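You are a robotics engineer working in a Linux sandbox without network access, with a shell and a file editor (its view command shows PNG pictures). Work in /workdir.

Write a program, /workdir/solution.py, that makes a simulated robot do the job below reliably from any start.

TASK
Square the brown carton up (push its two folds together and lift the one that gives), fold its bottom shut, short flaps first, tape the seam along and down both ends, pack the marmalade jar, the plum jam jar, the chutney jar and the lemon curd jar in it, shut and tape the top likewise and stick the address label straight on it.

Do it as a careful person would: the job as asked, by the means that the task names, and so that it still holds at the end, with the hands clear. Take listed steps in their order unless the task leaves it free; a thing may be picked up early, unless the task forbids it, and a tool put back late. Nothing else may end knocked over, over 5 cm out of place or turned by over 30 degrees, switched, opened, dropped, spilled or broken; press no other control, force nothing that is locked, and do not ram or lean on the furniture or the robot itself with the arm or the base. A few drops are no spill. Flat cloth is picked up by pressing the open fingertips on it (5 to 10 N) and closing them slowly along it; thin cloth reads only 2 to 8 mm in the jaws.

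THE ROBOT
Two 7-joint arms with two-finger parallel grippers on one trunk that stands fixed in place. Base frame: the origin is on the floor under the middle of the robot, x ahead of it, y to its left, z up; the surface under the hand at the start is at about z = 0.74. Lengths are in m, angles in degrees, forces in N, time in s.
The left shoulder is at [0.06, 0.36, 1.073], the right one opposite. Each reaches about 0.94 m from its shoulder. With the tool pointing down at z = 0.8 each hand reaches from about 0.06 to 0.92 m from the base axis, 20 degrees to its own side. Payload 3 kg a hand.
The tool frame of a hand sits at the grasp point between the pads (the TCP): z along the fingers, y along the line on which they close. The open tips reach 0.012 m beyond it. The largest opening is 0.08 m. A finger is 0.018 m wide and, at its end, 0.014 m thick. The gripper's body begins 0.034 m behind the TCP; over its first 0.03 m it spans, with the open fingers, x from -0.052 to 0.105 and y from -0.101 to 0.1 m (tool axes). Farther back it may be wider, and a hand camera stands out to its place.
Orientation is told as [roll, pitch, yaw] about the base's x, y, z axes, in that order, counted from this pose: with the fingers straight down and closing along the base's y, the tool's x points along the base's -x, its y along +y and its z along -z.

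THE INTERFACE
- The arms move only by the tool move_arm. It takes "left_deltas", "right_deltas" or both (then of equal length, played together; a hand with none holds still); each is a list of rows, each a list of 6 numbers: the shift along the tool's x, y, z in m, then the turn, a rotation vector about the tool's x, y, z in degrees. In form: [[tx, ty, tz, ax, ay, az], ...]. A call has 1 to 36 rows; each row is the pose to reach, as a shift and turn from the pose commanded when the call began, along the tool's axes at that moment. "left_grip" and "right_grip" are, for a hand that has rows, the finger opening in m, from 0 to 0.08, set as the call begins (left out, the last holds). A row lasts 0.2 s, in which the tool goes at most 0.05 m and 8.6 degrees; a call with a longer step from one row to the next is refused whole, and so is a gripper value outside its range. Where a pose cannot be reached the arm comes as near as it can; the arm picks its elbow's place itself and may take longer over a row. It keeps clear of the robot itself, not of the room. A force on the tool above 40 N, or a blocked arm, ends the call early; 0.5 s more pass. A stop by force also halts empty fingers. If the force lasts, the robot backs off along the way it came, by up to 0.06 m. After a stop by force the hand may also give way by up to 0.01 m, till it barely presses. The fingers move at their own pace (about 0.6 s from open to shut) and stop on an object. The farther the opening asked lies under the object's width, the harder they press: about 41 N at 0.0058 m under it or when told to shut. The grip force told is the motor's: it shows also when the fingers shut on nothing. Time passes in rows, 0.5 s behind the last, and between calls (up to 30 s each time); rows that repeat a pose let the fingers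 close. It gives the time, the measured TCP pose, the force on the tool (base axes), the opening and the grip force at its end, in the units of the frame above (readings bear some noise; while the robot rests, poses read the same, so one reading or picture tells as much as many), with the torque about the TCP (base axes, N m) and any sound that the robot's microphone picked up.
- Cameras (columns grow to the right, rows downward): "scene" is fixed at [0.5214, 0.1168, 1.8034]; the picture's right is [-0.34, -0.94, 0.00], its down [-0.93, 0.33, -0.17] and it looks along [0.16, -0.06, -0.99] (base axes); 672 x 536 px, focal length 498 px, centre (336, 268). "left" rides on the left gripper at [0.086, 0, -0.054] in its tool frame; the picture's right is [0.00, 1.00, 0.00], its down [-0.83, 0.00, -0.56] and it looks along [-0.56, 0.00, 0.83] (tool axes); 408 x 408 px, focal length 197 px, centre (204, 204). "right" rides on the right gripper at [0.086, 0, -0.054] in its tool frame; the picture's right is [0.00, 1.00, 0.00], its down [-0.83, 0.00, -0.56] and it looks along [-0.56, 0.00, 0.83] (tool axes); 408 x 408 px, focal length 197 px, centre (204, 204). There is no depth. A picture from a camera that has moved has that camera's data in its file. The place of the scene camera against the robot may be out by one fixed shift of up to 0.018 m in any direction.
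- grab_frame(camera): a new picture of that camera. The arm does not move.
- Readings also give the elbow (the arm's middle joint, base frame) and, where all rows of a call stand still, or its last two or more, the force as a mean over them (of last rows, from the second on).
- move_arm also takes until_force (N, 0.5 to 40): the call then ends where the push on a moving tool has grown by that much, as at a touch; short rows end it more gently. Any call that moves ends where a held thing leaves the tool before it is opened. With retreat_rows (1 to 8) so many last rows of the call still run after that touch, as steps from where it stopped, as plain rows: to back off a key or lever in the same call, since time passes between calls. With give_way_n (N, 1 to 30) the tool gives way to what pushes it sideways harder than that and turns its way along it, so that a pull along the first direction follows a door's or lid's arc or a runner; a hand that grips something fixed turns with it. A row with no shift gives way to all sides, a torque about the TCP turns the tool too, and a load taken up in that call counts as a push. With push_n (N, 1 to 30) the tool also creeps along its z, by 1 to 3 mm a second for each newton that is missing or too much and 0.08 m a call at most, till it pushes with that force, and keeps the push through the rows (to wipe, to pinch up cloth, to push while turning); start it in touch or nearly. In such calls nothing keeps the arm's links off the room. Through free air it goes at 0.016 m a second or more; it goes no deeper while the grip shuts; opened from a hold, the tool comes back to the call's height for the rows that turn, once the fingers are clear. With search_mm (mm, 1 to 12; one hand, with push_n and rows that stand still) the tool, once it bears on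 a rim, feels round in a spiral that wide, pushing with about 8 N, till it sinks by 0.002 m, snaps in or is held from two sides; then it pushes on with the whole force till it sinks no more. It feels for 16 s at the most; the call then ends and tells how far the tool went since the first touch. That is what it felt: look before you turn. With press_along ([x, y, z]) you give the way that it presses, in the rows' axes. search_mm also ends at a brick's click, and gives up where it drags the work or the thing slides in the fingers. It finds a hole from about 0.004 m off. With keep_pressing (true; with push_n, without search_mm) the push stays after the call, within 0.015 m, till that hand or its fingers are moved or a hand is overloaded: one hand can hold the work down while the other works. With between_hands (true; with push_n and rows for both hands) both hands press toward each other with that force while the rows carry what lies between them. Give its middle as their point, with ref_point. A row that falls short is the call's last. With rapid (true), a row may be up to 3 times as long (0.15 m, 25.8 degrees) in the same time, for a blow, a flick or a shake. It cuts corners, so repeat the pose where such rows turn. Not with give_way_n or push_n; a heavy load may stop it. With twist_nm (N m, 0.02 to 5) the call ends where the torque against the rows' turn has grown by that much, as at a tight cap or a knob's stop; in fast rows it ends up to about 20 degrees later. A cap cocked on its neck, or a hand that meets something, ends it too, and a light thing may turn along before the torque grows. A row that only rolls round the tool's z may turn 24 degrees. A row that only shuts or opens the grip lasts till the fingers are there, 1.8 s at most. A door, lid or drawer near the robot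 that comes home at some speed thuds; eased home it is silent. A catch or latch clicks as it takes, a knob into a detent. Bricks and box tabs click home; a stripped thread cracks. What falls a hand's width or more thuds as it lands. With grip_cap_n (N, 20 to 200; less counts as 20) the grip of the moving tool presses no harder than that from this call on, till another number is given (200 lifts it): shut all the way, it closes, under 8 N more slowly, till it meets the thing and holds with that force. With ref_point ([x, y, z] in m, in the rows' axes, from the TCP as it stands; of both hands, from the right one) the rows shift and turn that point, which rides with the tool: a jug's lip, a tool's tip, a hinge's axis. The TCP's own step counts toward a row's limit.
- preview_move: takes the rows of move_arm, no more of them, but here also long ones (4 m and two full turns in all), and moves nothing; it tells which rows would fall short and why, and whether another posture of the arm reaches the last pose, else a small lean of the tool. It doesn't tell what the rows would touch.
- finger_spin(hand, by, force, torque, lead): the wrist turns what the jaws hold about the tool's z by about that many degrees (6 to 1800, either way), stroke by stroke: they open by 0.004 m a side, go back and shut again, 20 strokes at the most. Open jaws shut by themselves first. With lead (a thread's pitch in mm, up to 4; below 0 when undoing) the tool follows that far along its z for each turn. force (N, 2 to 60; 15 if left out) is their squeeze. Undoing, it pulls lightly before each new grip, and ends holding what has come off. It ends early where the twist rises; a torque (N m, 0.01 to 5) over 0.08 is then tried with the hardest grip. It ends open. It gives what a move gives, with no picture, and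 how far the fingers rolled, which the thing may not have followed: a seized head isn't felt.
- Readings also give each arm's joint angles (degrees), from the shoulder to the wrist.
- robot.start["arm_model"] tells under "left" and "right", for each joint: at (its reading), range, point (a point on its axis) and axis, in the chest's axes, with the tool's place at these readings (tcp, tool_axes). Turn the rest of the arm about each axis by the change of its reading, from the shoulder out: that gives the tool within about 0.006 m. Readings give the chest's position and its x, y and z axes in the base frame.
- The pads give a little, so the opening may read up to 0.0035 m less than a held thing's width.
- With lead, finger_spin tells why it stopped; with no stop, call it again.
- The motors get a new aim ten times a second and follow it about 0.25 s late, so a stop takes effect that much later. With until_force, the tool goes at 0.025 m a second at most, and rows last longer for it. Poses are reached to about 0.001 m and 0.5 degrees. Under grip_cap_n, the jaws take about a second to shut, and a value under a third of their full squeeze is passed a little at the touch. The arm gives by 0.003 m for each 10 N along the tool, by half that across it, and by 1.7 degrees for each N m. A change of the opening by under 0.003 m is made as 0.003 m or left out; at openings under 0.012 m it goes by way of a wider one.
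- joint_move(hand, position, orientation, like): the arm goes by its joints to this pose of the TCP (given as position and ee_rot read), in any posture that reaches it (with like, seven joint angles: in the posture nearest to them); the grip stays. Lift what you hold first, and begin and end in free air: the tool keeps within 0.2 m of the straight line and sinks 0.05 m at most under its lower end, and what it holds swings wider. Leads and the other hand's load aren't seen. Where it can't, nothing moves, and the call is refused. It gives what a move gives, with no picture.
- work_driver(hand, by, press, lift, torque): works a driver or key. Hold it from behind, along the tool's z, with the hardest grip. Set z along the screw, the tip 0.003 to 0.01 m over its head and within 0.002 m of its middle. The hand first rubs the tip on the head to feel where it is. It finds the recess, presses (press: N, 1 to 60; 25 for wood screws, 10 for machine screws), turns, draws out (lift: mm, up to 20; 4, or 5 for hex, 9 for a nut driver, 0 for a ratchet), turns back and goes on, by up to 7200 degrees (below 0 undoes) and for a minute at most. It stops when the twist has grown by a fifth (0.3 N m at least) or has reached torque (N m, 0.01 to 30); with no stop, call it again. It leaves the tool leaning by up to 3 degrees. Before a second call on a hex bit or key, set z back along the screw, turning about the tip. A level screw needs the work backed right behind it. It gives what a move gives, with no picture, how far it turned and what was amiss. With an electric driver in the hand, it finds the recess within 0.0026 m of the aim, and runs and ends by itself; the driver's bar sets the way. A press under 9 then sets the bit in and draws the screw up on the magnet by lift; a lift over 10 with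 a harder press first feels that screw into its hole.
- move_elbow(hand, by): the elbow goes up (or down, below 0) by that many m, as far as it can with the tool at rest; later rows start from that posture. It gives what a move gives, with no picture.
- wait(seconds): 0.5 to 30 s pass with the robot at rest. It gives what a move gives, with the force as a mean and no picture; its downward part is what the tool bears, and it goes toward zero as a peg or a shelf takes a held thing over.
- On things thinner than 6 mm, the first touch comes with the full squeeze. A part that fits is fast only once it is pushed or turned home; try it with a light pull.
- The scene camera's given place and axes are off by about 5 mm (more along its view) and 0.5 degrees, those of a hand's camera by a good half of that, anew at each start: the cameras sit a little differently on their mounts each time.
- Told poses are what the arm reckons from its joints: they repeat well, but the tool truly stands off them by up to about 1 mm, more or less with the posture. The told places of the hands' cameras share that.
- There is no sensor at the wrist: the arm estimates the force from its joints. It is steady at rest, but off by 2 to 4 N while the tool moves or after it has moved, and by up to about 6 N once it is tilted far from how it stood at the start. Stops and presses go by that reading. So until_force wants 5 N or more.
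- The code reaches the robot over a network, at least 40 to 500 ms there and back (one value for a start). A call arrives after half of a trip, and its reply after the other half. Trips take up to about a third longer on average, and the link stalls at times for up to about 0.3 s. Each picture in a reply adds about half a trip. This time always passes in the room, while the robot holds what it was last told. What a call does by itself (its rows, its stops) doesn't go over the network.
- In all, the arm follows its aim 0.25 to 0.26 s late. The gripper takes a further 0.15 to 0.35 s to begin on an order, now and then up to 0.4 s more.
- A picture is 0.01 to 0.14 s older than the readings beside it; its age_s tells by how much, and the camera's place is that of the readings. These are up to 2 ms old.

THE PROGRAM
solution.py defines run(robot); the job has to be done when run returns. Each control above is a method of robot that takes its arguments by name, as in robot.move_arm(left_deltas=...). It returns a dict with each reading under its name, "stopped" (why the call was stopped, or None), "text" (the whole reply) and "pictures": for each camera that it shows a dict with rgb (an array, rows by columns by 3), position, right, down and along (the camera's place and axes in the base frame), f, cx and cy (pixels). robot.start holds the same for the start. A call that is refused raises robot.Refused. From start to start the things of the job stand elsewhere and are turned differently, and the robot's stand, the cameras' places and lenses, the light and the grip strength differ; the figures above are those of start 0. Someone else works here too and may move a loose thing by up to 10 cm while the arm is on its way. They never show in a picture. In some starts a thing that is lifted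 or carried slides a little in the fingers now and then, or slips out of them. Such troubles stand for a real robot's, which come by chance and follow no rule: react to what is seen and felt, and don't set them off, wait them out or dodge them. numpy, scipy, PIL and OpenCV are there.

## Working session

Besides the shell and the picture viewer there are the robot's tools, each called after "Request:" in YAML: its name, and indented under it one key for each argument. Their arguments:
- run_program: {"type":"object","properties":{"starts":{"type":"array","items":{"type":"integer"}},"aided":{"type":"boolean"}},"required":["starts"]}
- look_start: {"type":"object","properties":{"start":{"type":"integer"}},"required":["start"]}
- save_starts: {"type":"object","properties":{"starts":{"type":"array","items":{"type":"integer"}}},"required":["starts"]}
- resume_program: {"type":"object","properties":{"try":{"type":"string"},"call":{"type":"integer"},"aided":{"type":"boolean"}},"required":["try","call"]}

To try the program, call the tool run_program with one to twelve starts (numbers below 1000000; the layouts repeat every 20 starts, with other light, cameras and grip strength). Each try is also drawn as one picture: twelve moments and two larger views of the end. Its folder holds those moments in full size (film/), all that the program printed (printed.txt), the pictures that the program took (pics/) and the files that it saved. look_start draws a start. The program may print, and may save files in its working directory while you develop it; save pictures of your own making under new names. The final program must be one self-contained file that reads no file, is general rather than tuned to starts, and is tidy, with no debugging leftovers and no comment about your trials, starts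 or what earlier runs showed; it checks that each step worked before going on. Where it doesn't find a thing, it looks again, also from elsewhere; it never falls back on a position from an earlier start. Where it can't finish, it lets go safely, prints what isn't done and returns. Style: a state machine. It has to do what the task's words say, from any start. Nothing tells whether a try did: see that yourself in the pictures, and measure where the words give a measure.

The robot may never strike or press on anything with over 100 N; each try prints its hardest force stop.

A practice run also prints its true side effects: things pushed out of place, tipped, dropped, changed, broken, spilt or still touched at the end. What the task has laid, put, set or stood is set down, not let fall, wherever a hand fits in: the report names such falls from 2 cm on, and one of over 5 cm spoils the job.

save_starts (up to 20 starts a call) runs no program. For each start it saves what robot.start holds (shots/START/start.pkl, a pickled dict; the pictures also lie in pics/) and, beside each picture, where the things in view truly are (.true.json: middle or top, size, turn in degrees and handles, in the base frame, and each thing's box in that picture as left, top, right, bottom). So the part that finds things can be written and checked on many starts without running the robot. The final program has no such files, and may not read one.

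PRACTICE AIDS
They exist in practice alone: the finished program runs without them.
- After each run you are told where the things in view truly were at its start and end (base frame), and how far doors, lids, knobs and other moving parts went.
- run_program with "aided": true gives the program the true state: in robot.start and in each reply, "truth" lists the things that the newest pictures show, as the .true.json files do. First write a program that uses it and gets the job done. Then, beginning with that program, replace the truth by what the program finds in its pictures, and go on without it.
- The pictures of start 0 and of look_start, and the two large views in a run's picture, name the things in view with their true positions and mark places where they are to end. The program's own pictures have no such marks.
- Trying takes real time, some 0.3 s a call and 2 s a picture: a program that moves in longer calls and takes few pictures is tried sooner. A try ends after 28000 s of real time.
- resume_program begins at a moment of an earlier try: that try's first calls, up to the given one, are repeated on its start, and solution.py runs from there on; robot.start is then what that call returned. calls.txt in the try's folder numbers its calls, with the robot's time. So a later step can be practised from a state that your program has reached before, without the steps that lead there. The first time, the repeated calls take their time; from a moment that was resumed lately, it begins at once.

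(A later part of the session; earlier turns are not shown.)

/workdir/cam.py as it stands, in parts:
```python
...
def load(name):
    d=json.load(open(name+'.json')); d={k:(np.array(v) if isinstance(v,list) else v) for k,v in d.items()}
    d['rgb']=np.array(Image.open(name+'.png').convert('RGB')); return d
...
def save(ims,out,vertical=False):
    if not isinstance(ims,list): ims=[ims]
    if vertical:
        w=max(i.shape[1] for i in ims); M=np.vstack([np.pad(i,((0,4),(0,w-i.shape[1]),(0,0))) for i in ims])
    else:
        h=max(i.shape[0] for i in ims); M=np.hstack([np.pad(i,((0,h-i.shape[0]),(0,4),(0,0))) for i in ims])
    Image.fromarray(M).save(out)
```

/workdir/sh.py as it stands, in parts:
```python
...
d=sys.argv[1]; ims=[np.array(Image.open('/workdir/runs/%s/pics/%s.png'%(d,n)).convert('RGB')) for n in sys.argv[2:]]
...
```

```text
truly, parts that move: brown carton left top flap turns from 90 (shut) to 0 (open) degrees: 0 at the start, -132.7 to 118.6 on the way, 90 at the end; brown carton left wall turns from 90 (shut) to 0 (open) degrees: 2 at the start, 2 to 102.9 on the way, 88.8 at the end; brown carton front top flap turns from 90 (shut) to 0 (open) degrees: 0 at the start, -132.6 to 90.3 on the way, 90.3 at the end; brown carton left bottom flap turns from 90 (shut) to 0 (open) degrees: 0 at the start, 0 to 165.7 on the way, 89.7 at the end; brown carton front bottom flap turns from 90 (shut) to 0 (open) degrees: 0 at the start, -0.7 to 90.6 on the way, 90 at the end; brown carton back top flap turns from 90 (shut) to 0 (open) degrees: 0 at the start, -126.9 to 90.3 on the way, 90.3 at the end; brown carton back wall turns from 90 (shut) to 0 (open) degrees: 178 at the start, 77.2 to 178 on the way, 91.2 at the end; brown carton right top flap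 turns from 90 (shut) to 0 (open) degrees: -0 at the start, -130.3 to 118.6 on the way, 90 at the end
stand: the flap is not between the fingers
stand: the flap is not between the fingers
The carton is packed, taped and labelled.

start 316: the program ran to its end; ended at 760 s after 361 calls; force stops 0; side effects: none; picture: runs/079_start316/film.png
truly, at the start (base frame, m): marmalade jar middle [0.336, 0.057, 0.771], turned -100.0 degrees; brown carton inside top [0.407, -0.221, 0.818], turned -76.0 degrees; plum jam jar middle [0.339, -0.025, 0.771], turned -91.0 degrees; chutney jar middle [0.418, 0.06, 0.771], turned -82.0 degrees; lemon curd jar middle [0.421, -0.022, 0.771], turned -73.0 degrees; address label middle [0.54, -0.004, 0.815], turned -97.0 degrees; brown carton back wall middle [0.486, -0.356, 0.751], turned to 178.0 degrees (shut 90.0, open 0.0); brown carton back top flap middle [0.572, -0.335, 0.751], turned to 0.0 degrees (shut 90.0, open 0.0); brown carton back bottom flap middle [0.399, -0.377, 0.751], turned to 0.0 degrees (shut 90.0, open 0.0); carton leaflet middle [0.798, -0.32, 0.873], turned -91.0 degrees; brown carton front top flap middle [0.537, -0.189, 0.742], turned to 0.0 degrees (shut 90.0, open 0.0); label feeder middle [0.566, -0.007, 0.777], turned -97.0 degrees; red tape gun middle [0.418, -0.649, 0.769], turned 12.0 degrees; brown carton left wall middle [0.443, -0.181, 0.748], turned to 2.0 degrees (shut 90.0, open 0.0); brown carton left top flap middle [0.526, -0.161, 0.748], turned to 0.0 degrees (shut 90.0, open 0.0); brown carton front bottom flap middle [0.364, -0.231, 0.742], turned to 0.0 degrees (shut 90.0, open 0.0)
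truly, at the end (base frame, m): brown carton middle [0.542, -0.27, 0.792], turned -120.0 degrees; address label middle [0.5, -0.242, 0.845], turned 151.0 degrees; red tape gun middle [0.422, -0.646, 0.769], turned 13.0 degrees; brown carton right top flap middle [0.44, -0.291, 0.839], turned to 90.0 degrees (shut 90.0, open 0.0); label feeder middle [0.566, -0.007, 0.777], turned -97.0 degrees; brown carton right wall middle [0.421, -0.325, 0.792], turned to 88.9 degrees (shut 90.0, open 0.0); red tray middle [0.378, 0.017, 0.746], turned -88.0 degrees; brown carton front top flap middle [0.509, -0.25, 0.843], turned to 90.3 degrees (shut 90.0, open 0.0); orange t-shirt middle [0.458, 0.414, 0.772], its own corners (two of the hem, then the upper outer ends) [[0.371, 0.407, 0.742], [0.444, 0.419, 0.741], [0.504, 0.316, 0.741], [0.4, 0.49, 0.741]], the middle of its top edge [0.546, 0.391, 0.742], 21% lying open; brown carton left top flap middle [0.509, -0.173, 0.839], turned to 90.0 degrees (shut 90.0, open 0.0); brown carton back top flap middle [0.44, -0.214, 0.843], turned to 90.3 degrees (shut 90.0, open 0.0); brown carton left wall middle [0.528, -0.14, 0.792], turned to 88.9 degrees (shut 90.0, open 0.0)
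truly, parts that move: brown carton back wall turns from 90 (shut) to 0 (open) degrees: 178 at the start, 77 to 178 on the way, 91.1 at the end; brown carton back top flap turns from 90 (shut) to 0 (open) degrees: 0 at the start, -127.2 to 90.3 on the way, 90.3 at the end; brown carton back bottom flap turns from 90 (shut) to 0 (open) degrees: 0 at the start, -15.4 to 90.7 on the way, 90 at the end; brown carton front top flap turns from 90 (shut) to 0 (open) degrees: 0 at the start, -130 to 90.3 on the way, 90.3 at the end; brown carton left wall turns from 90 (shut) to 0 (open) degrees: 2 at the start, 2 to 103 on the way, 88.9 at the end; brown carton left top flap turns from 90 (shut) to 0 (open) degrees: 0 at the start, -132.7 to 118.7 on the way, 90 at the end; brown carton front bottom flap turns from 90 (shut) to 0 (open) degrees: 0 at the start, -0.4 to 90.6 on the way, 90 at the end; brown carton left bottom flap turns from 90 (shut) to 0 (open) degrees: 0 at the start, 0 to 163.9 on the way, 89.7 at the end
The carton is packed, taped and labelled.

start 312: the program ran to its end; ended at 957 s after 436 calls; force stops 0; side effects: none; picture: runs/079_start312/film.png
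truly, at the start (base frame, m): marmalade jar middle [0.355, 0.095, 0.771], turned -118.0 degrees; brown carton inside top [0.354, -0.201, 0.818], turned -84.0 degrees; plum jam jar middle [0.333, 0.016, 0.771], turned -109.0 degrees; chutney jar middle [0.434, 0.073, 0.771], turned -100.0 degrees; lemon curd jar middle [0.412, -0.006, 0.771], turned -91.0 degrees; address label middle [0.559, 0.031, 0.815], turned -90.0 degrees; brown carton back top flap middle [0.502, -0.336, 0.751], turned to 0.0 degrees (shut 90.0, open 0.0); brown carton back wall middle [0.414, -0.345, 0.751], turned to 178.0 degrees (shut 90.0, open 0.0); carton leaflet middle [0.787, -0.169, 0.873], turned -96.0 degrees; brown carton front top flap middle [0.487, -0.187, 0.742], turned to 0.0 degrees (shut 90.0, open 0.0); label feeder middle [0.585, 0.031, 0.777], turned -90.0 degrees; red tape gun middle [0.442, -0.523, 0.769], turned 14.0 degrees; brown carton left top flap middle [0.48, -0.157, 0.748], turned to 0.0 degrees (shut 90.0, open 0.0); brown carton left wall middle [0.395, -0.166, 0.748], turned to 2.0 degrees (shut 90.0, open 0.0); brown carton back bottom flap middle [0.326, -0.354, 0.751], turned to 0.0 degrees (shut 90.0, open 0.0); orange t-shirt middle [0.458, 0.464, 0.772], its own corners (two of the hem, then the upper outer ends) [[0.371, 0.457, 0.742], [0.444, 0.469, 0.741], [0.504, 0.366, 0.741], [0.4, 0.54, 0.741]], the middle of its top edge [0.546, 0.441, 0.742], 21% lying open
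truly, at the end (base frame, m): brown carton middle [0.54, -0.268, 0.792], turned -117.0 degrees; address label middle [0.501, -0.243, 0.845], turned 153.0 degrees; red tape gun middle [0.446, -0.525, 0.769], turned 17.0 degrees; brown carton right top flap middle [0.439, -0.294, 0.839], turned to 90.0 degrees (shut 90.0, open 0.0); label feeder middle [0.585, 0.031, 0.777], turned -90.0 degrees; red tray middle [0.383, 0.045, 0.746], turned -106.0 degrees; brown carton right wall middle [0.422, -0.329, 0.792], turned to 88.8 degrees (shut 90.0, open 0.0); brown carton front top flap middle [0.506, -0.25, 0.843], turned to 90.3 degrees (shut 90.0, open 0.0); brown carton left top flap middle [0.504, -0.173, 0.839], turned to 90.0 degrees (shut 90.0, open 0.0); brown carton back top flap middle [0.436, -0.217, 0.843], turned to 90.3 degrees (shut 90.0, open 0.0); brown carton left wall middle [0.52, -0.139, 0.792], turned to 88.8 degrees (shut 90.0, open 0.0)
truly, parts that move: brown carton back top flap turns from 90 (shut) to 0 (open) degrees: 0 at the start, -128.1 to 90.3 on the way, 90.3 at the end; brown carton back wall turns from 90 (shut) to 0 (open) degrees: 178 at the start, 77.1 to 178 on the way, 91.2 at the end; brown carton front top flap turns from 90 (shut) to 0 (open) degrees: 0 at the start, -130 to 90.3 on the way, 90.3 at the end; brown carton left top flap turns from 90 (shut) to 0 (open) degrees: 0 at the start, -132.3 to 118.7 on the way, 90 at the end; brown carton left wall turns from 90 (shut) to 0 (open) degrees: 2 at the start, 2 to 102.9 on the way, 88.8 at the end; brown carton back bottom flap turns from 90 (shut) to 0 (open) degrees: 0 at the start, -10.7 to 90.4 on the way, 90 at the end; brown carton front bottom flap turns from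 90 (shut) to 0 (open) degrees: 0 at the start, -0.9 to 90.4 on the way, 90 at the end; brown carton left bottom flap turns from 90 (shut) to 0 (open) degrees: 0 at the start, 0 to 165.8 on the way, 89.7 at the end
The carton is packed, taped and labelled.

start 300: the program ran to its end; ended at 870 s after 399 calls; force stops 0; side effects: none; picture: runs/079_start300/film.png
truly, at the start (base frame, m): brown carton middle [0.703, -0.175, 0.742], turned -79.0 degrees; marmalade jar middle [0.624, 0.238, 0.771], turned -119.0 degrees; brown carton inside top [0.66, -0.184, 0.818], turned -79.0 degrees; plum jam jar middle [0.6, 0.16, 0.771], turned -110.0 degrees; chutney jar middle [0.702, 0.214, 0.771], turned -101.0 degrees; lemon curd jar middle [0.678, 0.136, 0.771], turned -92.0 degrees; address label middle [0.847, 0.097, 0.815], turned -85.0 degrees; brown carton left wall middle [0.698, -0.146, 0.748], turned to 2.0 degrees (shut 90.0, open 0.0); brown carton left bottom flap middle [0.614, -0.162, 0.748], turned to 0.0 degrees (shut 90.0, open 0.0); brown carton front bottom flap middle [0.616, -0.192, 0.742], turned to 0.0 degrees (shut 90.0, open 0.0); brown carton left top flap middle [0.781, -0.13, 0.748], turned to 0.0 degrees (shut 90.0, open 0.0); brown carton front top flap middle [0.791, -0.158, 0.742], turned to 0.0 degrees (shut 90.0, open 0.0); brown carton back wall middle [0.732, -0.322, 0.751], turned to 178.0 degrees (shut 90.0, open 0.0); brown carton back bottom flap middle [0.645, -0.339, 0.751], turned to 0.0 degrees (shut 90.0, open 0.0); brown carton back top flap middle [0.819, -0.306, 0.751], turned to 0.0 degrees (shut 90.0, open 0.0); red tray middle [0.651, 0.187, 0.746], turned -107.0 degrees
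truly, at the end (base frame, m): brown carton middle [0.71, -0.196, 0.792], turned -112.0 degrees; address label middle [0.665, -0.174, 0.845], turned 158.0 degrees; red tray middle [0.651, 0.187, 0.746], turned -107.0 degrees; brown carton left top flap middle [0.665, -0.105, 0.839], turned to 90.0 degrees (shut 90.0, open 0.0); brown carton back top flap middle [0.602, -0.155, 0.843], turned to 90.3 degrees (shut 90.0, open 0.0); red tape gun middle [0.727, -0.523, 0.769], turned 7.0 degrees; brown carton right top flap middle [0.612, -0.232, 0.839], turned to 90.0 degrees (shut 90.0, open 0.0); brown carton right wall middle [0.598, -0.267, 0.792], turned to 88.9 degrees (shut 90.0, open 0.0); brown carton back wall middle [0.567, -0.141, 0.792], turned to 91.1 degrees (shut 90.0, open 0.0); brown carton left wall middle [0.679, -0.07, 0.792], turned to 88.9 degrees (shut 90.0, open 0.0)
truly, parts that move: brown carton left wall turns from 90 (shut) to 0 (open) degrees: 2 at the start, 2 to 102.6 on the way, 88.9 at the end; brown carton left bottom flap turns from 90 (shut) to 0 (open) degrees: 0 at the start, 0 to 162.8 on the way, 89.7 at the end; brown carton front bottom flap turns from 90 (shut) to 0 (open) degrees: 0 at the start, -1.4 to 90.5 on the way, 90 at the end; brown carton left top flap turns from 90 (shut) to 0 (open) degrees: 0 at the start, -131.1 to 118.7 on the way, 90 at the end; brown carton front top flap turns from 90 (shut) to 0 (open) degrees: 0 at the start, -131 to 90.3 on the way, 90.3 at the end; brown carton back wall turns from 90 (shut) to 0 (open) degrees: 178 at the start, 77.4 to 178 on the way, 91.1 at the end; brown carton back bottom flap turns from 90 (shut) to 0 (open) degrees: 0 at the start, -12.2 to 90.5 on the way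, 90 at the end; brown carton back top flap turns from 90 (shut) to 0 (open) degrees: 0 at the start, -127.1 to 90.3 on the way, 90.3 at the end
stand: the flap is not between the fingers
stand: the left hand cannot reach [ 0.56 -0.16  0.91]
The carton is packed, taped and labelled.

start 306: the program ran to its end; ended at 760 s after 352 calls; force stops 0; side effects: none; picture: runs/079_start306/film.png
truly, at the start (base frame, m): marmalade jar middle [0.324, 0.146, 0.771], turned -102.0 degrees; brown carton inside top [0.37, -0.14, 0.818], turned -90.0 degrees; plum jam jar middle [0.324, 0.064, 0.771], turned -93.0 degrees; chutney jar middle [0.406, 0.146, 0.771], turned -84.0 degrees; lemon curd jar middle [0.406, 0.064, 0.771], turned -75.0 degrees; address label middle [0.539, 0.115, 0.815], turned -90.0 degrees; carton leaflet middle [0.76, -0.215, 0.873], turned -90.0 degrees; label feeder middle [0.565, 0.115, 0.777], turned -90.0 degrees; brown carton front top flap middle [0.504, -0.14, 0.742], turned to 0.0 degrees (shut 90.0, open 0.0); brown carton left top flap middle [0.5, -0.11, 0.748], turned to 0.0 degrees (shut 90.0, open 0.0); brown carton back top flap middle [0.504, -0.29, 0.751], turned to 0.0 degrees (shut 90.0, open 0.0); brown carton right top flap middle [0.5, -0.32, 0.744], turned to -0.0 degrees (shut 90.0, open 0.0); orange t-shirt middle [0.458, 0.514, 0.772], its own corners (two of the hem, then the upper outer ends) [[0.371, 0.507, 0.742], [0.444, 0.519, 0.741], [0.504, 0.416, 0.741], [0.4, 0.59, 0.741]], the middle of its top edge [0.546, 0.491, 0.742], 21% lying open; brown carton left wall middle [0.415, -0.11, 0.748], turned to 2.0 degrees (shut 90.0, open 0.0); brown carton back wall middle [0.415, -0.29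, 0.751], turned to 178.0 degrees (shut 90.0, open 0.0); folded teal t-shirt middle [0.825, 0.541, 0.771], turned -89.0 degrees
truly, at the end (base frame, m): brown carton middle [0.544, -0.257, 0.792], turned -120.0 degrees; address label middle [0.503, -0.233, 0.845], turned 150.0 degrees; red tape gun middle [0.444, -0.531, 0.769], turned 11.0 degrees; label feeder middle [0.565, 0.115, 0.777], turned -90.0 degrees; red tray middle [0.365, 0.105, 0.746], turned -90.0 degrees; brown carton right top flap middle [0.441, -0.278, 0.839], turned to 90.0 degrees (shut 90.0, open 0.0); brown carton right wall middle [0.423, -0.312, 0.792], turned to 88.9 degrees (shut 90.0, open 0.0); brown carton front top flap middle [0.511, -0.238, 0.843], turned to 90.3 degrees (shut 90.0, open 0.0); brown carton left top flap middle [0.512, -0.161, 0.839], turned to 90.0 degrees (shut 90.0, open 0.0); brown carton left wall middle [0.531, -0.127, 0.792], turned to 88.9 degrees (shut 90.0, open 0.0); yellow tea towel middle [0.588, -0.787, 0.768], its own corners [[0.585, -0.83, 0.741], [0.556, -0.908, 0.741], [0.638, -0.792, 0.741], [0.634, -0.652, 0.741]], 19% lying open; brown carton back top flap middle [0.443, -0.201, 0.843], turned to 90.3 degrees (shut 90.0, open 0.0)
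truly, parts that move: brown carton front top flap turns from 90 (shut) to 0 (open) degrees: 0 at the start, -131.6 to 90.3 on the way, 90.3 at the end; brown carton left top flap turns from 90 (shut) to 0 (open) degrees: 0 at the start, -131.6 to 118.7 on the way, 90 at the end; brown carton back top flap turns from 90 (shut) to 0 (open) degrees: 0 at the start, -126.8 to 90.3 on the way, 90.3 at the end; brown carton right top flap turns from 90 (shut) to 0 (open) degrees: -0 at the start, -131.3 to 117.6 on the way, 90 at the end; brown carton left wall turns from 90 (shut) to 0 (open) degrees: 2 at the start, 2 to 102.3 on the way, 88.9 at the end; brown carton back wall turns from 90 (shut) to 0 (open) degrees: 178 at the start, 77.7 to 178 on the way, 91.1 at the end; brown carton right wall turns from 90 (shut) to 0 (open) degrees: 2 at the start, 2 to 102.3 on the way, 88.9 at the end; brown carton left bottom flap turns from 90 (shut) to 0 (open) degrees: 0 at the start, 0 to 163.6 on the way, 89.7 at the end
The carton is packed, taped and labelled.

start 315: the program ran to its end; ended at 803 s after 360 calls; force stops 0; side effects: none; picture: runs/079_start315/film.png
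truly, at the start (base frame, m): brown carton middle [0.415, -0.14, 0.742], turned -90.0 degrees; marmalade jar middle [0.348, 0.191, 0.771], turned -121.0 degrees; brown carton inside top [0.37, -0.14, 0.818], turned -90.0 degrees; plum jam jar middle [0.322, 0.114, 0.771], turned -112.0 degrees; chutney jar middle [0.426, 0.165, 0.771], turned -103.0 degrees; lemon curd jar middle [0.4, 0.087, 0.771], turned -94.0 degrees; address label middle [0.539, 0.115, 0.815], turned -90.0 degrees; carton leaflet middle [0.76, -0.215, 0.873], turned -90.0 degrees; label feeder middle [0.565, 0.115, 0.777], turned -90.0 degrees; red tray middle [0.374, 0.139, 0.746], turned -109.0 degrees; orange t-shirt middle [0.458, 0.514, 0.772], its own corners (two of the hem, then the upper outer ends) [[0.371, 0.507, 0.742], [0.444, 0.519, 0.741], [0.504, 0.416, 0.741], [0.4, 0.59, 0.741]], the middle of its top edge [0.546, 0.491, 0.742], 21% lying open; brown carton front top flap middle [0.504, -0.14, 0.742], turned to 0.0 degrees (shut 90.0, open 0.0); brown carton left top flap middle [0.5, -0.11, 0.748], turned to 0.0 degrees (shut 90.0, open 0.0); brown carton back top flap middle [0.504, -0.29, 0.751], turned to 0.0 degrees (shut 90.0, open 0.0); brown carton left wall middle [0.415, -0.11, 0.748], turned to 2.0 degrees (shut 90.0, open 0.0); brown carton back wall middle [0.415, -0.29, 0.751], turned to 178.0 degrees (shut 90.0, open 0.0)
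truly, at the end (base frame, m): brown carton middle [0.545, -0.251, 0.792], turned -120.0 degrees; address label middle [0.502, -0.228, 0.845], turned 151.0 degrees; red tape gun middle [0.448, -0.531, 0.769], turned 11.0 degrees; label feeder middle [0.565, 0.115, 0.777], turned -90.0 degrees; red tray middle [0.374, 0.139, 0.746], turned -109.0 degrees; brown carton right top flap middle [0.443, -0.274, 0.839], turned to 90.0 degrees (shut 90.0, open 0.0); brown carton right wall middle [0.425, -0.307, 0.792], turned to 89.0 degrees (shut 90.0, open 0.0); brown carton left top flap middle [0.513, -0.155, 0.839], turned to 90.0 degrees (shut 90.0, open 0.0); brown carton front top flap middle [0.512, -0.232, 0.843], turned to 90.3 degrees (shut 90.0, open 0.0); brown carton left wall middle [0.531, -0.122, 0.792], turned to 89.0 degrees (shut 90.0, open 0.0); yellow tea towel middle [0.588, -0.787, 0.768], its own corners [[0.585, -0.83, 0.741], [0.556, -0.908, 0.741], [0.638, -0.792, 0.741], [0.634, -0.652, 0.741]], 19% lying open; brown carton back top flap middle [0.444, -0.196, 0.843], turned to 90.3 degrees (shut 90.0, open 0.0)
truly, parts that move: brown carton front top flap turns from 90 (shut) to 0 (open) degrees: 0 at the start, -129.9 to 90.3 on the way, 90.3 at the end; brown carton left top flap turns from 90 (shut) to 0 (open) degrees: 0 at the start, -132.8 to 118.7 on the way, 90 at the end; brown carton back top flap turns from 90 (shut) to 0 (open) degrees: 0 at the start, -128.5 to 90.3 on the way, 90.3 at the end; brown carton left wall turns from 90 (shut) to 0 (open) degrees: 2 at the start, 2 to 103.5 on the way, 89 at the end; brown carton back wall turns from 90 (shut) to 0 (open) degrees: 178 at the start, 76.5 to 178 on the way, 91 at the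 end; brown carton left bottom flap turns from 90 (shut) to 0 (open) degrees: 0 at the start, 0 to 168 on the way, 89.7 at the end; brown carton front bottom flap turns from 90 (shut) to 0 (open) degrees: 0 at the start, -1.5 to 90.5 on the way, 90 at the end; brown carton back bottom flap turns from 90 (shut) to 0 (open) degrees: 0 at the start, -15.1 to 90.5 on the way, 90 at the end
The carton is packed, taped and labelled.

start 317: the program ran to its end; ended at 873 s after 412 calls; force stops 0; side effects: none; picture: runs/079_start317/film.png
truly, at the start (base frame, m): brown carton middle [0.392, -0.244, 0.742], turned -100.0 degrees; marmalade jar middle [0.399, -0.045, 0.771], turned 75.0 degrees; brown carton inside top [0.348, -0.236, 0.818], turned -100.0 degrees; plum jam jar middle [0.403, 0.036, 0.771], turned 84.0 degrees; chutney jar middle [0.318, -0.041, 0.771], turned 93.0 degrees; lemon curd jar middle [0.322, 0.04, 0.771], turned 102.0 degrees; address label middle [0.541, 0.006, 0.815], turned -85.0 degrees; label feeder middle [0.567, 0.008, 0.777], turned -85.0 degrees; red tray middle [0.361, -0.002, 0.746], turned 87.0 degrees; brown carton back top flap middle [0.453, -0.407, 0.751], turned to 0.0 degrees (shut 90.0, open 0.0); brown carton front top flap middle [0.479, -0.26, 0.742], turned to 0.0 degrees (shut 90.0, open 0.0); brown carton left top flap middle [0.481, -0.229, 0.748], turned to 0.0 degrees (shut 90.0, open 0.0); brown carton back wall middle [0.366, -0.392, 0.751], turned to 178.0 degrees (shut 90.0, open 0.0); brown carton left wall middle [0.397, -0.214, 0.748], turned to 2.0 degrees (shut 90.0, open 0.0); brown carton left bottom flap middle [0.314, -0.199, 0.748], turned to 0.0 degrees (shut 90.0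, open 0.0); brown carton back bottom flap middle [0.278, -0.376, 0.751], turned to 0.0 degrees (shut 90.0, open 0.0)
truly, at the end (base frame, m): brown carton middle [0.559, -0.283, 0.792], turned -121.0 degrees; address label middle [0.52, -0.257, 0.845], turned 149.0 degrees; red tape gun middle [0.469, -0.62, 0.769], turned 8.0 degrees; brown carton right top flap middle [0.457, -0.303, 0.839], turned to 90.0 degrees (shut 90.0, open 0.0); label feeder middle [0.566, 0.008, 0.777], turned -86.0 degrees; brown carton right wall middle [0.437, -0.336, 0.792], turned to 88.9 degrees (shut 90.0, open 0.0); brown carton front top flap middle [0.526, -0.263, 0.843], turned to 90.3 degrees (shut 90.0, open 0.0); red tray middle [0.361, -0.003, 0.746], turned 87.0 degrees; brown carton back top flap middle [0.458, -0.226, 0.843], turned to 90.3 degrees (shut 90.0, open 0.0); orange t-shirt middle [0.458, 0.414, 0.772], its own corners (two of the hem, then the upper outer ends) [[0.371, 0.407, 0.742], [0.444, 0.419, 0.741], [0.504, 0.316, 0.741], [0.4, 0.49, 0.741]], the middle of its top edge [0.546, 0.391, 0.742], 21% lying open; brown carton left top flap middle [0.528, -0.186, 0.839], turned to 90.0 degrees (shut 90.0, open 0.0); brown carton left wall middle [0.547, -0.153, 0.792], turned to 88.9 degrees (shut 90.0, open 0.0)
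truly, parts that move: brown carton back top flap turns from 90 (shut) to 0 (open) degrees: 0 at the start, -128.7 to 90.3 on the way, 90.3 at the end; brown carton front top flap turns from 90 (shut) to 0 (open) degrees: 0 at the start, -129.4 to 90.3 on the way, 90.3 at the end; brown carton left top flap turns from 90 (shut) to 0 (open) degrees: 0 at the start, -132.3 to 118.2 on the way, 90 at the end; brown carton back wall turns from 90 (shut) to 0 (open) degrees: 178 at the start, 76.6 to 178 on the way, 91.1 at the end; brown carton left wall turns from 90 (shut) to 0 (open) degrees: 2 at the start, 2 to 103.4 on the way, 88.9 at the end; brown carton left bottom flap turns from 90 (shut) to 0 (open) degrees: 0 at the start, 0 to 154.6 on the way, 89.7 at the end; brown carton back bottom flap turns from 90 (shut) to 0 (open) degrees: 0 at the start, -12 to 90.4 on the way, 90 at the end; brown carton front bottom flap turns from 90 (shut) to 0 (open) degrees: 0 at the start, -0.6 to 90.4 on the way, 90 at the end
The carton is packed, taped and labelled.
```

```bash
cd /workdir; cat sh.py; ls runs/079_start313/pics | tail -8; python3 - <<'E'
import glob,numpy as np
from PIL import Image
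ims=[]
for s in (313,309,314,319,303,316,312,300,306,315,317):
    fs=sorted(glob.glob('/workdir/runs/079_start%d/pics/*.png'%s),key=lambda f:int(f.split('/')[-1].split('_')[0]))
    fs=[f for f in fs if 'scene' not in f][-2:]
    for f in fs: ims.append(np.array(Image.open(f).convert('RGB').crop((74,60,334,320))))
while len(ims)%6: ims.append(0*ims[0])
Image.fromarray(np.vstack([np.hstack(ims[i:i+6]) for i in range(0,len(ims),6)])).save('/workdir/v/a.png')
E
```

```text
import sys
from dev import *
d=sys.argv[1]; ims=[np.array(Image.open('/workdir/runs/%s/pics/%s.png'%(d,n)).convert('RGB')) for n in sys.argv[2:]]
sheet(ims,min(4,len(ims)))
370_left.json
370_left.png
378_right.json
378_right.png
400_left.json
400_left.png
401_right.json
401_right.png
```

View /workdir/v/a.png

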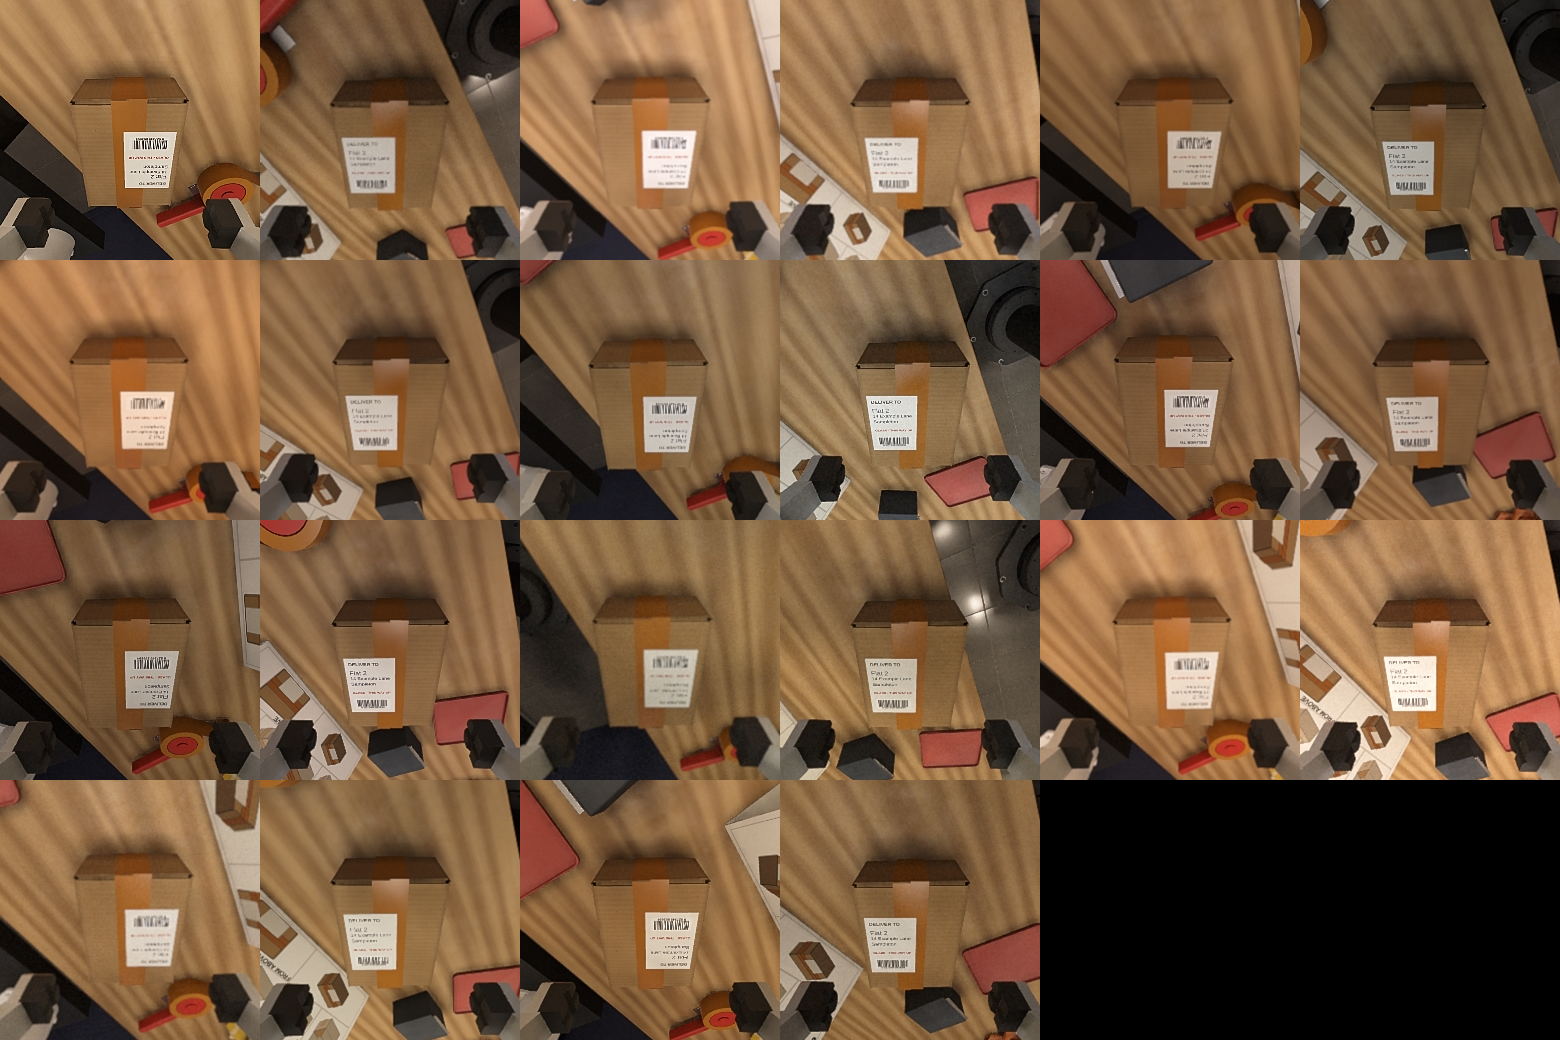

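```bash
cd /workdir; ls runs/079_start318/pics | grep png | sort -n | tr '\n' ' ' | cut -c1-1200; echo; sed -n 100,150p runs/079_start318/calls.txt | tr '\n' ';'; sed -n 1,30p t14.py; cat mk.py; cat spy.py
```

```text
000_left.png 000_right.png 000_scene.png 002_left.png 004_right.png 007_left.png 008_right.png 020_left.png 021_right.png 024_left.png 025_right.png 037_left.png 038_right.png 054_left.png 055_right.png 065_left.png 066_right.png 075_left.png 076_right.png 084_right.png 090_left.png 094_left.png 096_left.png 108_left.png 121_left.png 127_left.png 130_left.png 151_left.png 152_right.png 154_right.png 157_right.png 168_left.png 169_right.png 171_right.png 174_right.png 184_left.png 185_right.png 194_left.png 195_right.png 208_left.png 209_right.png 221_left.png 222_right.png 229_left.png 230_right.png 237_left.png 238_right.png 241_left.png 255_left.png 256_right.png 259_left.png 273_left.png 274_right.png 277_left.png 293_left.png 294_right.png 297_left.png 311_left.png 312_right.png 314_left.png 315_right.png 324_left.png 325_right.png 343_right.png 345_right.png 356_left.png 357_right.png 374_right.png 376_right.png 387_left.png 388_right.png 404_right.png 407_right.png 417_left.png 418_right.png 435_right.png 437_right.png 448_left.png 449_right.png 465_right.png 468_right.png 478_left.png 479_right.png 496_right.png 498_right.png 508_left.png 509_right.png 526_right.png 528_righ

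100 235.9 s grab_frame;101 238.0 s move_arm;102 239.6 s move_arm;103 239.7 s grab_frame;104 240.7 s move_arm;105 242.6 s move_arm;106 246.6 s move_arm;107 250.6 s move_arm;108 252.6 s move_arm;109 255.8 s move_arm;110 258.1 s move_arm;111 259.5 s move_arm;112 260.7 s move_arm;113 261.9 s move_arm;114 262.6 s move_arm;115 264.2 s move_arm;116 265.6 s move_arm;117 267.2 s move_arm;118 271.0 s move_arm;119 272.4 s joint_move;120 276.2 s move_arm;121 276.3 s grab_frame;122 276.5 s grab_frame;123 279.6 s move_arm;124 279.7 s grab_frame;125 291.7 s move_arm;126 291.8 s grab_frame;127 302.1 s move_arm;128 303.3 s move_arm;129 304.1 s move_arm;130 305.1 s move_arm;131 306.5 s move_arm;132 307.3 s move_arm;133 311.2 s move_arm;134 312.0 s joint_move;135 315.8 s move_arm;136 315.9 s grab_frame;137 316.1 s grab_frame;138 318.9 s move_arm;139 318.9 s grab_frame;140 331.0 s move_arm;141 331.1 s grab_frame;142 339.5 s move_arm;143 340.7 s move_arm;144 341.5 s move_arm;145 342.5 s move_arm;146 343.7 s move_arm;147 344.5 s move_arm;148 348.2 s move_arm;149 352.0 s move_arm;150 352.1 s grab_frame;from dev import *
import sys,os
def PP(d,name,gap,cal={}):
    f='/workdir/runs/%s/pics/%s'%(d,name); h=name.split('_')[1]
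    if (d,h) not in cal:
        first=[x for x in sorted(glob.glob('/workdir/runs/%s/pics/*_%s.json'%(d,h))) if '000_' not in x][0][:-5]
        s=shot(first); cal[d,h]=calibration(s,toolof(s))
    s=shot(f); return Picture(s,toolof(s),gap,*cal[d,h])
def guess_from_straddle(d,name):
    p,R=toolof(shot('/workdir/runs/%s/pics/%s'%(d,name))); u=unit(R[:,2]*(1,1,0)); yaw=math.degrees(math.atan2(u[1],u[0]))
    tip=p+R@vec(*FRONT_TIP); c=tip+.078*u; return Carton(Place(c[0],c[1],yaw),True,p[2]<.89,90,(90,90,90,90))
if __name__=='__main__':
  for d in sorted(glob.glob('/workdir/runs/075*')):
    d=os.path.basename(d); last=-9
    for f in sorted(glob.glob('/workdir/runs/%s/pics/*_left.json'%d)):
        name=os.path.basename(f)[:-5]; p,R=toolof(shot(f[:-5])); n=int(name[:3])
        if abs(R[2,2]+cosd(28))<.03 and p[2]<.95:
            if n-last>6:
                c=guess_from_straddle(d,name); pic=PP(d,name,.055); o=[]
                for reach,swing in((.024,6),(.03,14)):
                    pl,sc=candidates([pic],c.shape,c.place,reach,swing,.0015,BROAD)[0]
                    e=(pl.at()-c.place.at())@turn(UP,c.place.yaw)
                    o.append('du %5.1f dw %5.1f dyaw %5.1f q %.2f'%(e[0]*1e3,e[1]*1e3,pl.yaw-c.place.yaw,sc/agreement([pic],c.shape,pl)[1]))
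                print(d[-3:],name,'top' if c.sealed else 'bot',' | '.join(o))
            last=n
import sys
from dev import *
solution('def run(robot): _drive(robot%s)\n'%(''.join(','+a for a in sys.argv[1:])))


# ==== development harness (not part of the program)
import pickle as _pk, traceback as _tb, time as _time
def _true(T):
    """what the truth list says of the carton"""
    o={}
    for k in('bottom','top'):
        P=[T.get('brown carton %s %s flap'%(s,k)) for s in('front','back','left','right')]
        for a,b in((0,1),(2,3)):
            if P[a] and P[b] and 'pivot' in P[a]:
                o.setdefault(k+'_c',np.round((np.array(P[a]['pivot'])+P[b]['pivot'])/2,4).tolist())
        for p in P[:2]:
            if p and 'axis' in p: o['yaw']=round(wrap(math.degrees(math.atan2(p['axis'][1],p['axis'][0]))+90,180)-90,1)
        o[k]=[p and round(p['now']) for p in P]
    for n,s in(('left wall',0),('right wall',0),('back wall',1)):
        if 'brown carton '+n in T: v=T['brown carton '+n]['now']; o['skew']=round(180-v if s else v)
    return o
class _Spy:
    def __init__(s,r,n=0):
        s.r=r; s.start=r.start; s.Refused=r.Refused; s.log=[]; s.last=r.start; s.T={}; s.tag=''; s.n=n; s.out=open('trace.txt','w',buffering=1)
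    def say(s,*a): print(*a,file=s.out)
    def __getattr__(s,k):
        f=getattr(s.r,k)
        def g(**a):
            try: x=f(**a)
            except s.r.Refused as e: s.say('  REFUSED',k,e); raise
            s.n+=1
            if k!='preview_move' and k!='grab_frame':
                s.last=x; s.T={}
                hs=[h for h in('left','right') if h+'_deltas' in a or a.get('hand')==h]
                s.say('   %d t%.1f %s'%(s.n,x['t'],k[0]),*['%s %s F%s g%.4f q%s'%(h[0].upper(),np.round(x[h+'_position'],3).tolist(),x[h+'_ft_force'],x[h+'_finger_gap'],[round(q) for q in x[h+'_joint angles']]) for h in hs],
                      *[l for l in x['text'].split('\n') if 'heard' in l or 'out of reach' in l],('STOP '+x['stopped'][:200]) if x['stopped'] else '')
            if k=='grab_frame':
                T={t['name']:t for t in x.get('truth') or []}; s.T.update(T); h=a['camera']
                s.log.append(dict(cam=h,t=s.last['t'],truth=T,tag=s.tag,n=s.n,shot=dict(x['pictures'][h]),reading={q:v for q,v in s.last.items() if q.startswith(('left_','right_'))},
                                  guesses=[(g.place.x,g.place.y,g.place.yaw,g.standing,g.sealed,g.skew,g.flaps,g.tape) for g in s.job.guesses]))
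                _pk.dump(s.log[-1],open('shot_%03d.pkl'%s.n,'wb'))
            return x
        return g
def _plain(v):
    if isinstance(v,Carton): return ('Carton',[_plain(getattr(v,k)) for k in('place','standing','sealed','skew','flaps','tape')])
    if isinstance(v,Jar): return ('Jar',[v.x,v.y,v.yaw,v.lying])
    if isinstance(v,Place): return ('Place',[v.x,v.y,v.yaw])
    if isinstance(v,Room): return ('Room',[_plain(getattr(v,k)) for k in('edge','leaflet','tray','label','gun','jars')])
    if isinstance(v,dict): return ('dict',{k:_plain(x) for k,x in v.items()})
    if isinstance(v,list): return ('list',[_plain(x) for x in v])
    return ('raw',v)
def _rich(p):
    k,v=p
    if k=='Place': return Place(*v)
    if k=='Jar': return Jar(*v)
    if k in('Carton','Room'): return globals()[k](*map(_rich,v))
    if k=='dict': return {a:_rich(x) for a,x in v.items()}
    return [_rich(x) for x in v] if k=='list' else v
def _show(c): return '(%.4f %.4f %.1f) %s%s skew %.0f flaps %s'%(c.place.x,c.place.y,c.place.yaw,'standing' if c.standing else 'lying',' sealed' if c.sealed else '',c.skew,np.round(c.flaps).astype(int).tolist()+['T']*bool(c.tape)+list(c.tape))
class _Halt(Exception): pass
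def _drive(robot,resume=None,until=None,setbacks=3,first=None):
    snap=resume and _pk.load(open('/workdir/runs/%s/state_%03d.pkl'%resume,'rb'))
    spy=_Spy(robot,resume[1] if resume else 0)
    if snap: spy.start=dict(snap['reading'],pictures={'right':None}); spy.last=snap['reading']
    job=spy.job=Job(spy)
    if snap:
        vars(job).update(_rich(snap['job'])); job.arms.aim=snap['aim']; job.history.pop()
        if job.room: job.room.jars={k:v if isinstance(v,Jar) else Jar(v.x,v.y) for k,v in job.room.jars.items()}
        first=[first or snap['state']]; real=job.survey
        job.survey=lambda:first.pop() if first else real()
    G=globals()
    def logged(name,show):
        f=G[name]
        def g(*a,**k):
            t=_time.time(); r=f(*a,**k); spy.say('  .',name,show(r,*a),'%.1fs'%(_time.time()-t)); return r
        G[name]=g
    logged('recognise',lambda r,*a:'%s q%.3f\n       true %s'%(_show(r[0]),r[1],_true(spy.T)))
    _loc=G['locate']; _ja=G['jar_at']
    logged('locate',lambda r,*a:'(%.4f %.4f %.1f) q%.2f'%(r[0].x,r[0].y,r[0].yaw,r[1]))
    def jar_at(*a):
        l=G['locate']; G['locate']=_loc
        try: r=_ja(*a)
        finally: G['locate']=l
        if r[1]>.19: spy.say('  . locate (%.4f %.4f %.1f) q%.2f %s'%(r[0].x,r[0].y,r[0].yaw,r[1],'LYING'*r[0].lying))
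        return r
    G['jar_at']=jar_at; logged('shows_lid',lambda r,*a:r)
    logged('band',lambda r,*a:np.round(r,4)); logged('taped',lambda r,*a:(a[2],r))
    depth=[0]; _hc=job.held_carton
    def hc(): r=_hc(); spy.say('  . held',_show(r),_true(spy.T).get('top_c')); return r
    job.held_carton=hc
    def watch(name):
        f=getattr(job,name)
        def g(*a,**kw):
            if not depth[0]:
                spy.tag=name; spy.say('== %s call %d t%.0f'%(name,spy.n,spy.last['t']))
                _pk.dump(dict(state=name,aim=job.arms.aim,reading={k:v for k,v in job.arms.reading.items() if k not in('pictures','truth')},
                              job=_plain({k:v for k,v in vars(job).items() if k not in('robot','arms','first_view') and not callable(v)})),open('state_%03d.pkl'%spy.n,'wb'))
                if until and until(name,job) or name=='recover' and sum(h[0]=='recover' for h in job.history)>setbacks: raise _Halt(name)
            depth[0]+=1
            try: return f(*a,**kw)
            except Setback as e: spy.say('  SETBACK',e); raise
            finally: depth[0]-=1
        setattr(job,name,g)
    for name in 'survey inspect shove turn_round square stand tumble fold_short fold_long spread_long spread_short shut_top hold_down take_gun lay_tape tidy_gun make_room return_gun pack right_jar right_gun take_label stick_label recover'.split():
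        if not(snap and name=='survey') and hasattr(job,name): watch(name)
    try: job.run()
    except _Halt as e: print('halted at',e,'call',spy.n)
    except Exception: spy.say(_tb.format_exc()); print(_tb.format_exc()[-600:])
    print(' '.join(h[0] for h in job.history if h[0]!='inspect'))
```

```bash
cd /workdir; python3 sh.py 079_start318 004_right 152_right 154_right 157_right 171_right 174_right 343_right 345_right; for n in 154 157 171 174; do python3 -c "
import json;d=json.load(open('runs/079_start318/pics/${n}_right.json'));print(d['position'])"; done
```

```text
[0.301, -0.5685, 0.9645]
[0.4641, -0.3212, 1.2049]
[0.3015, -0.5691, 0.9633]
[0.2442, -0.4198, 1.1535]
```

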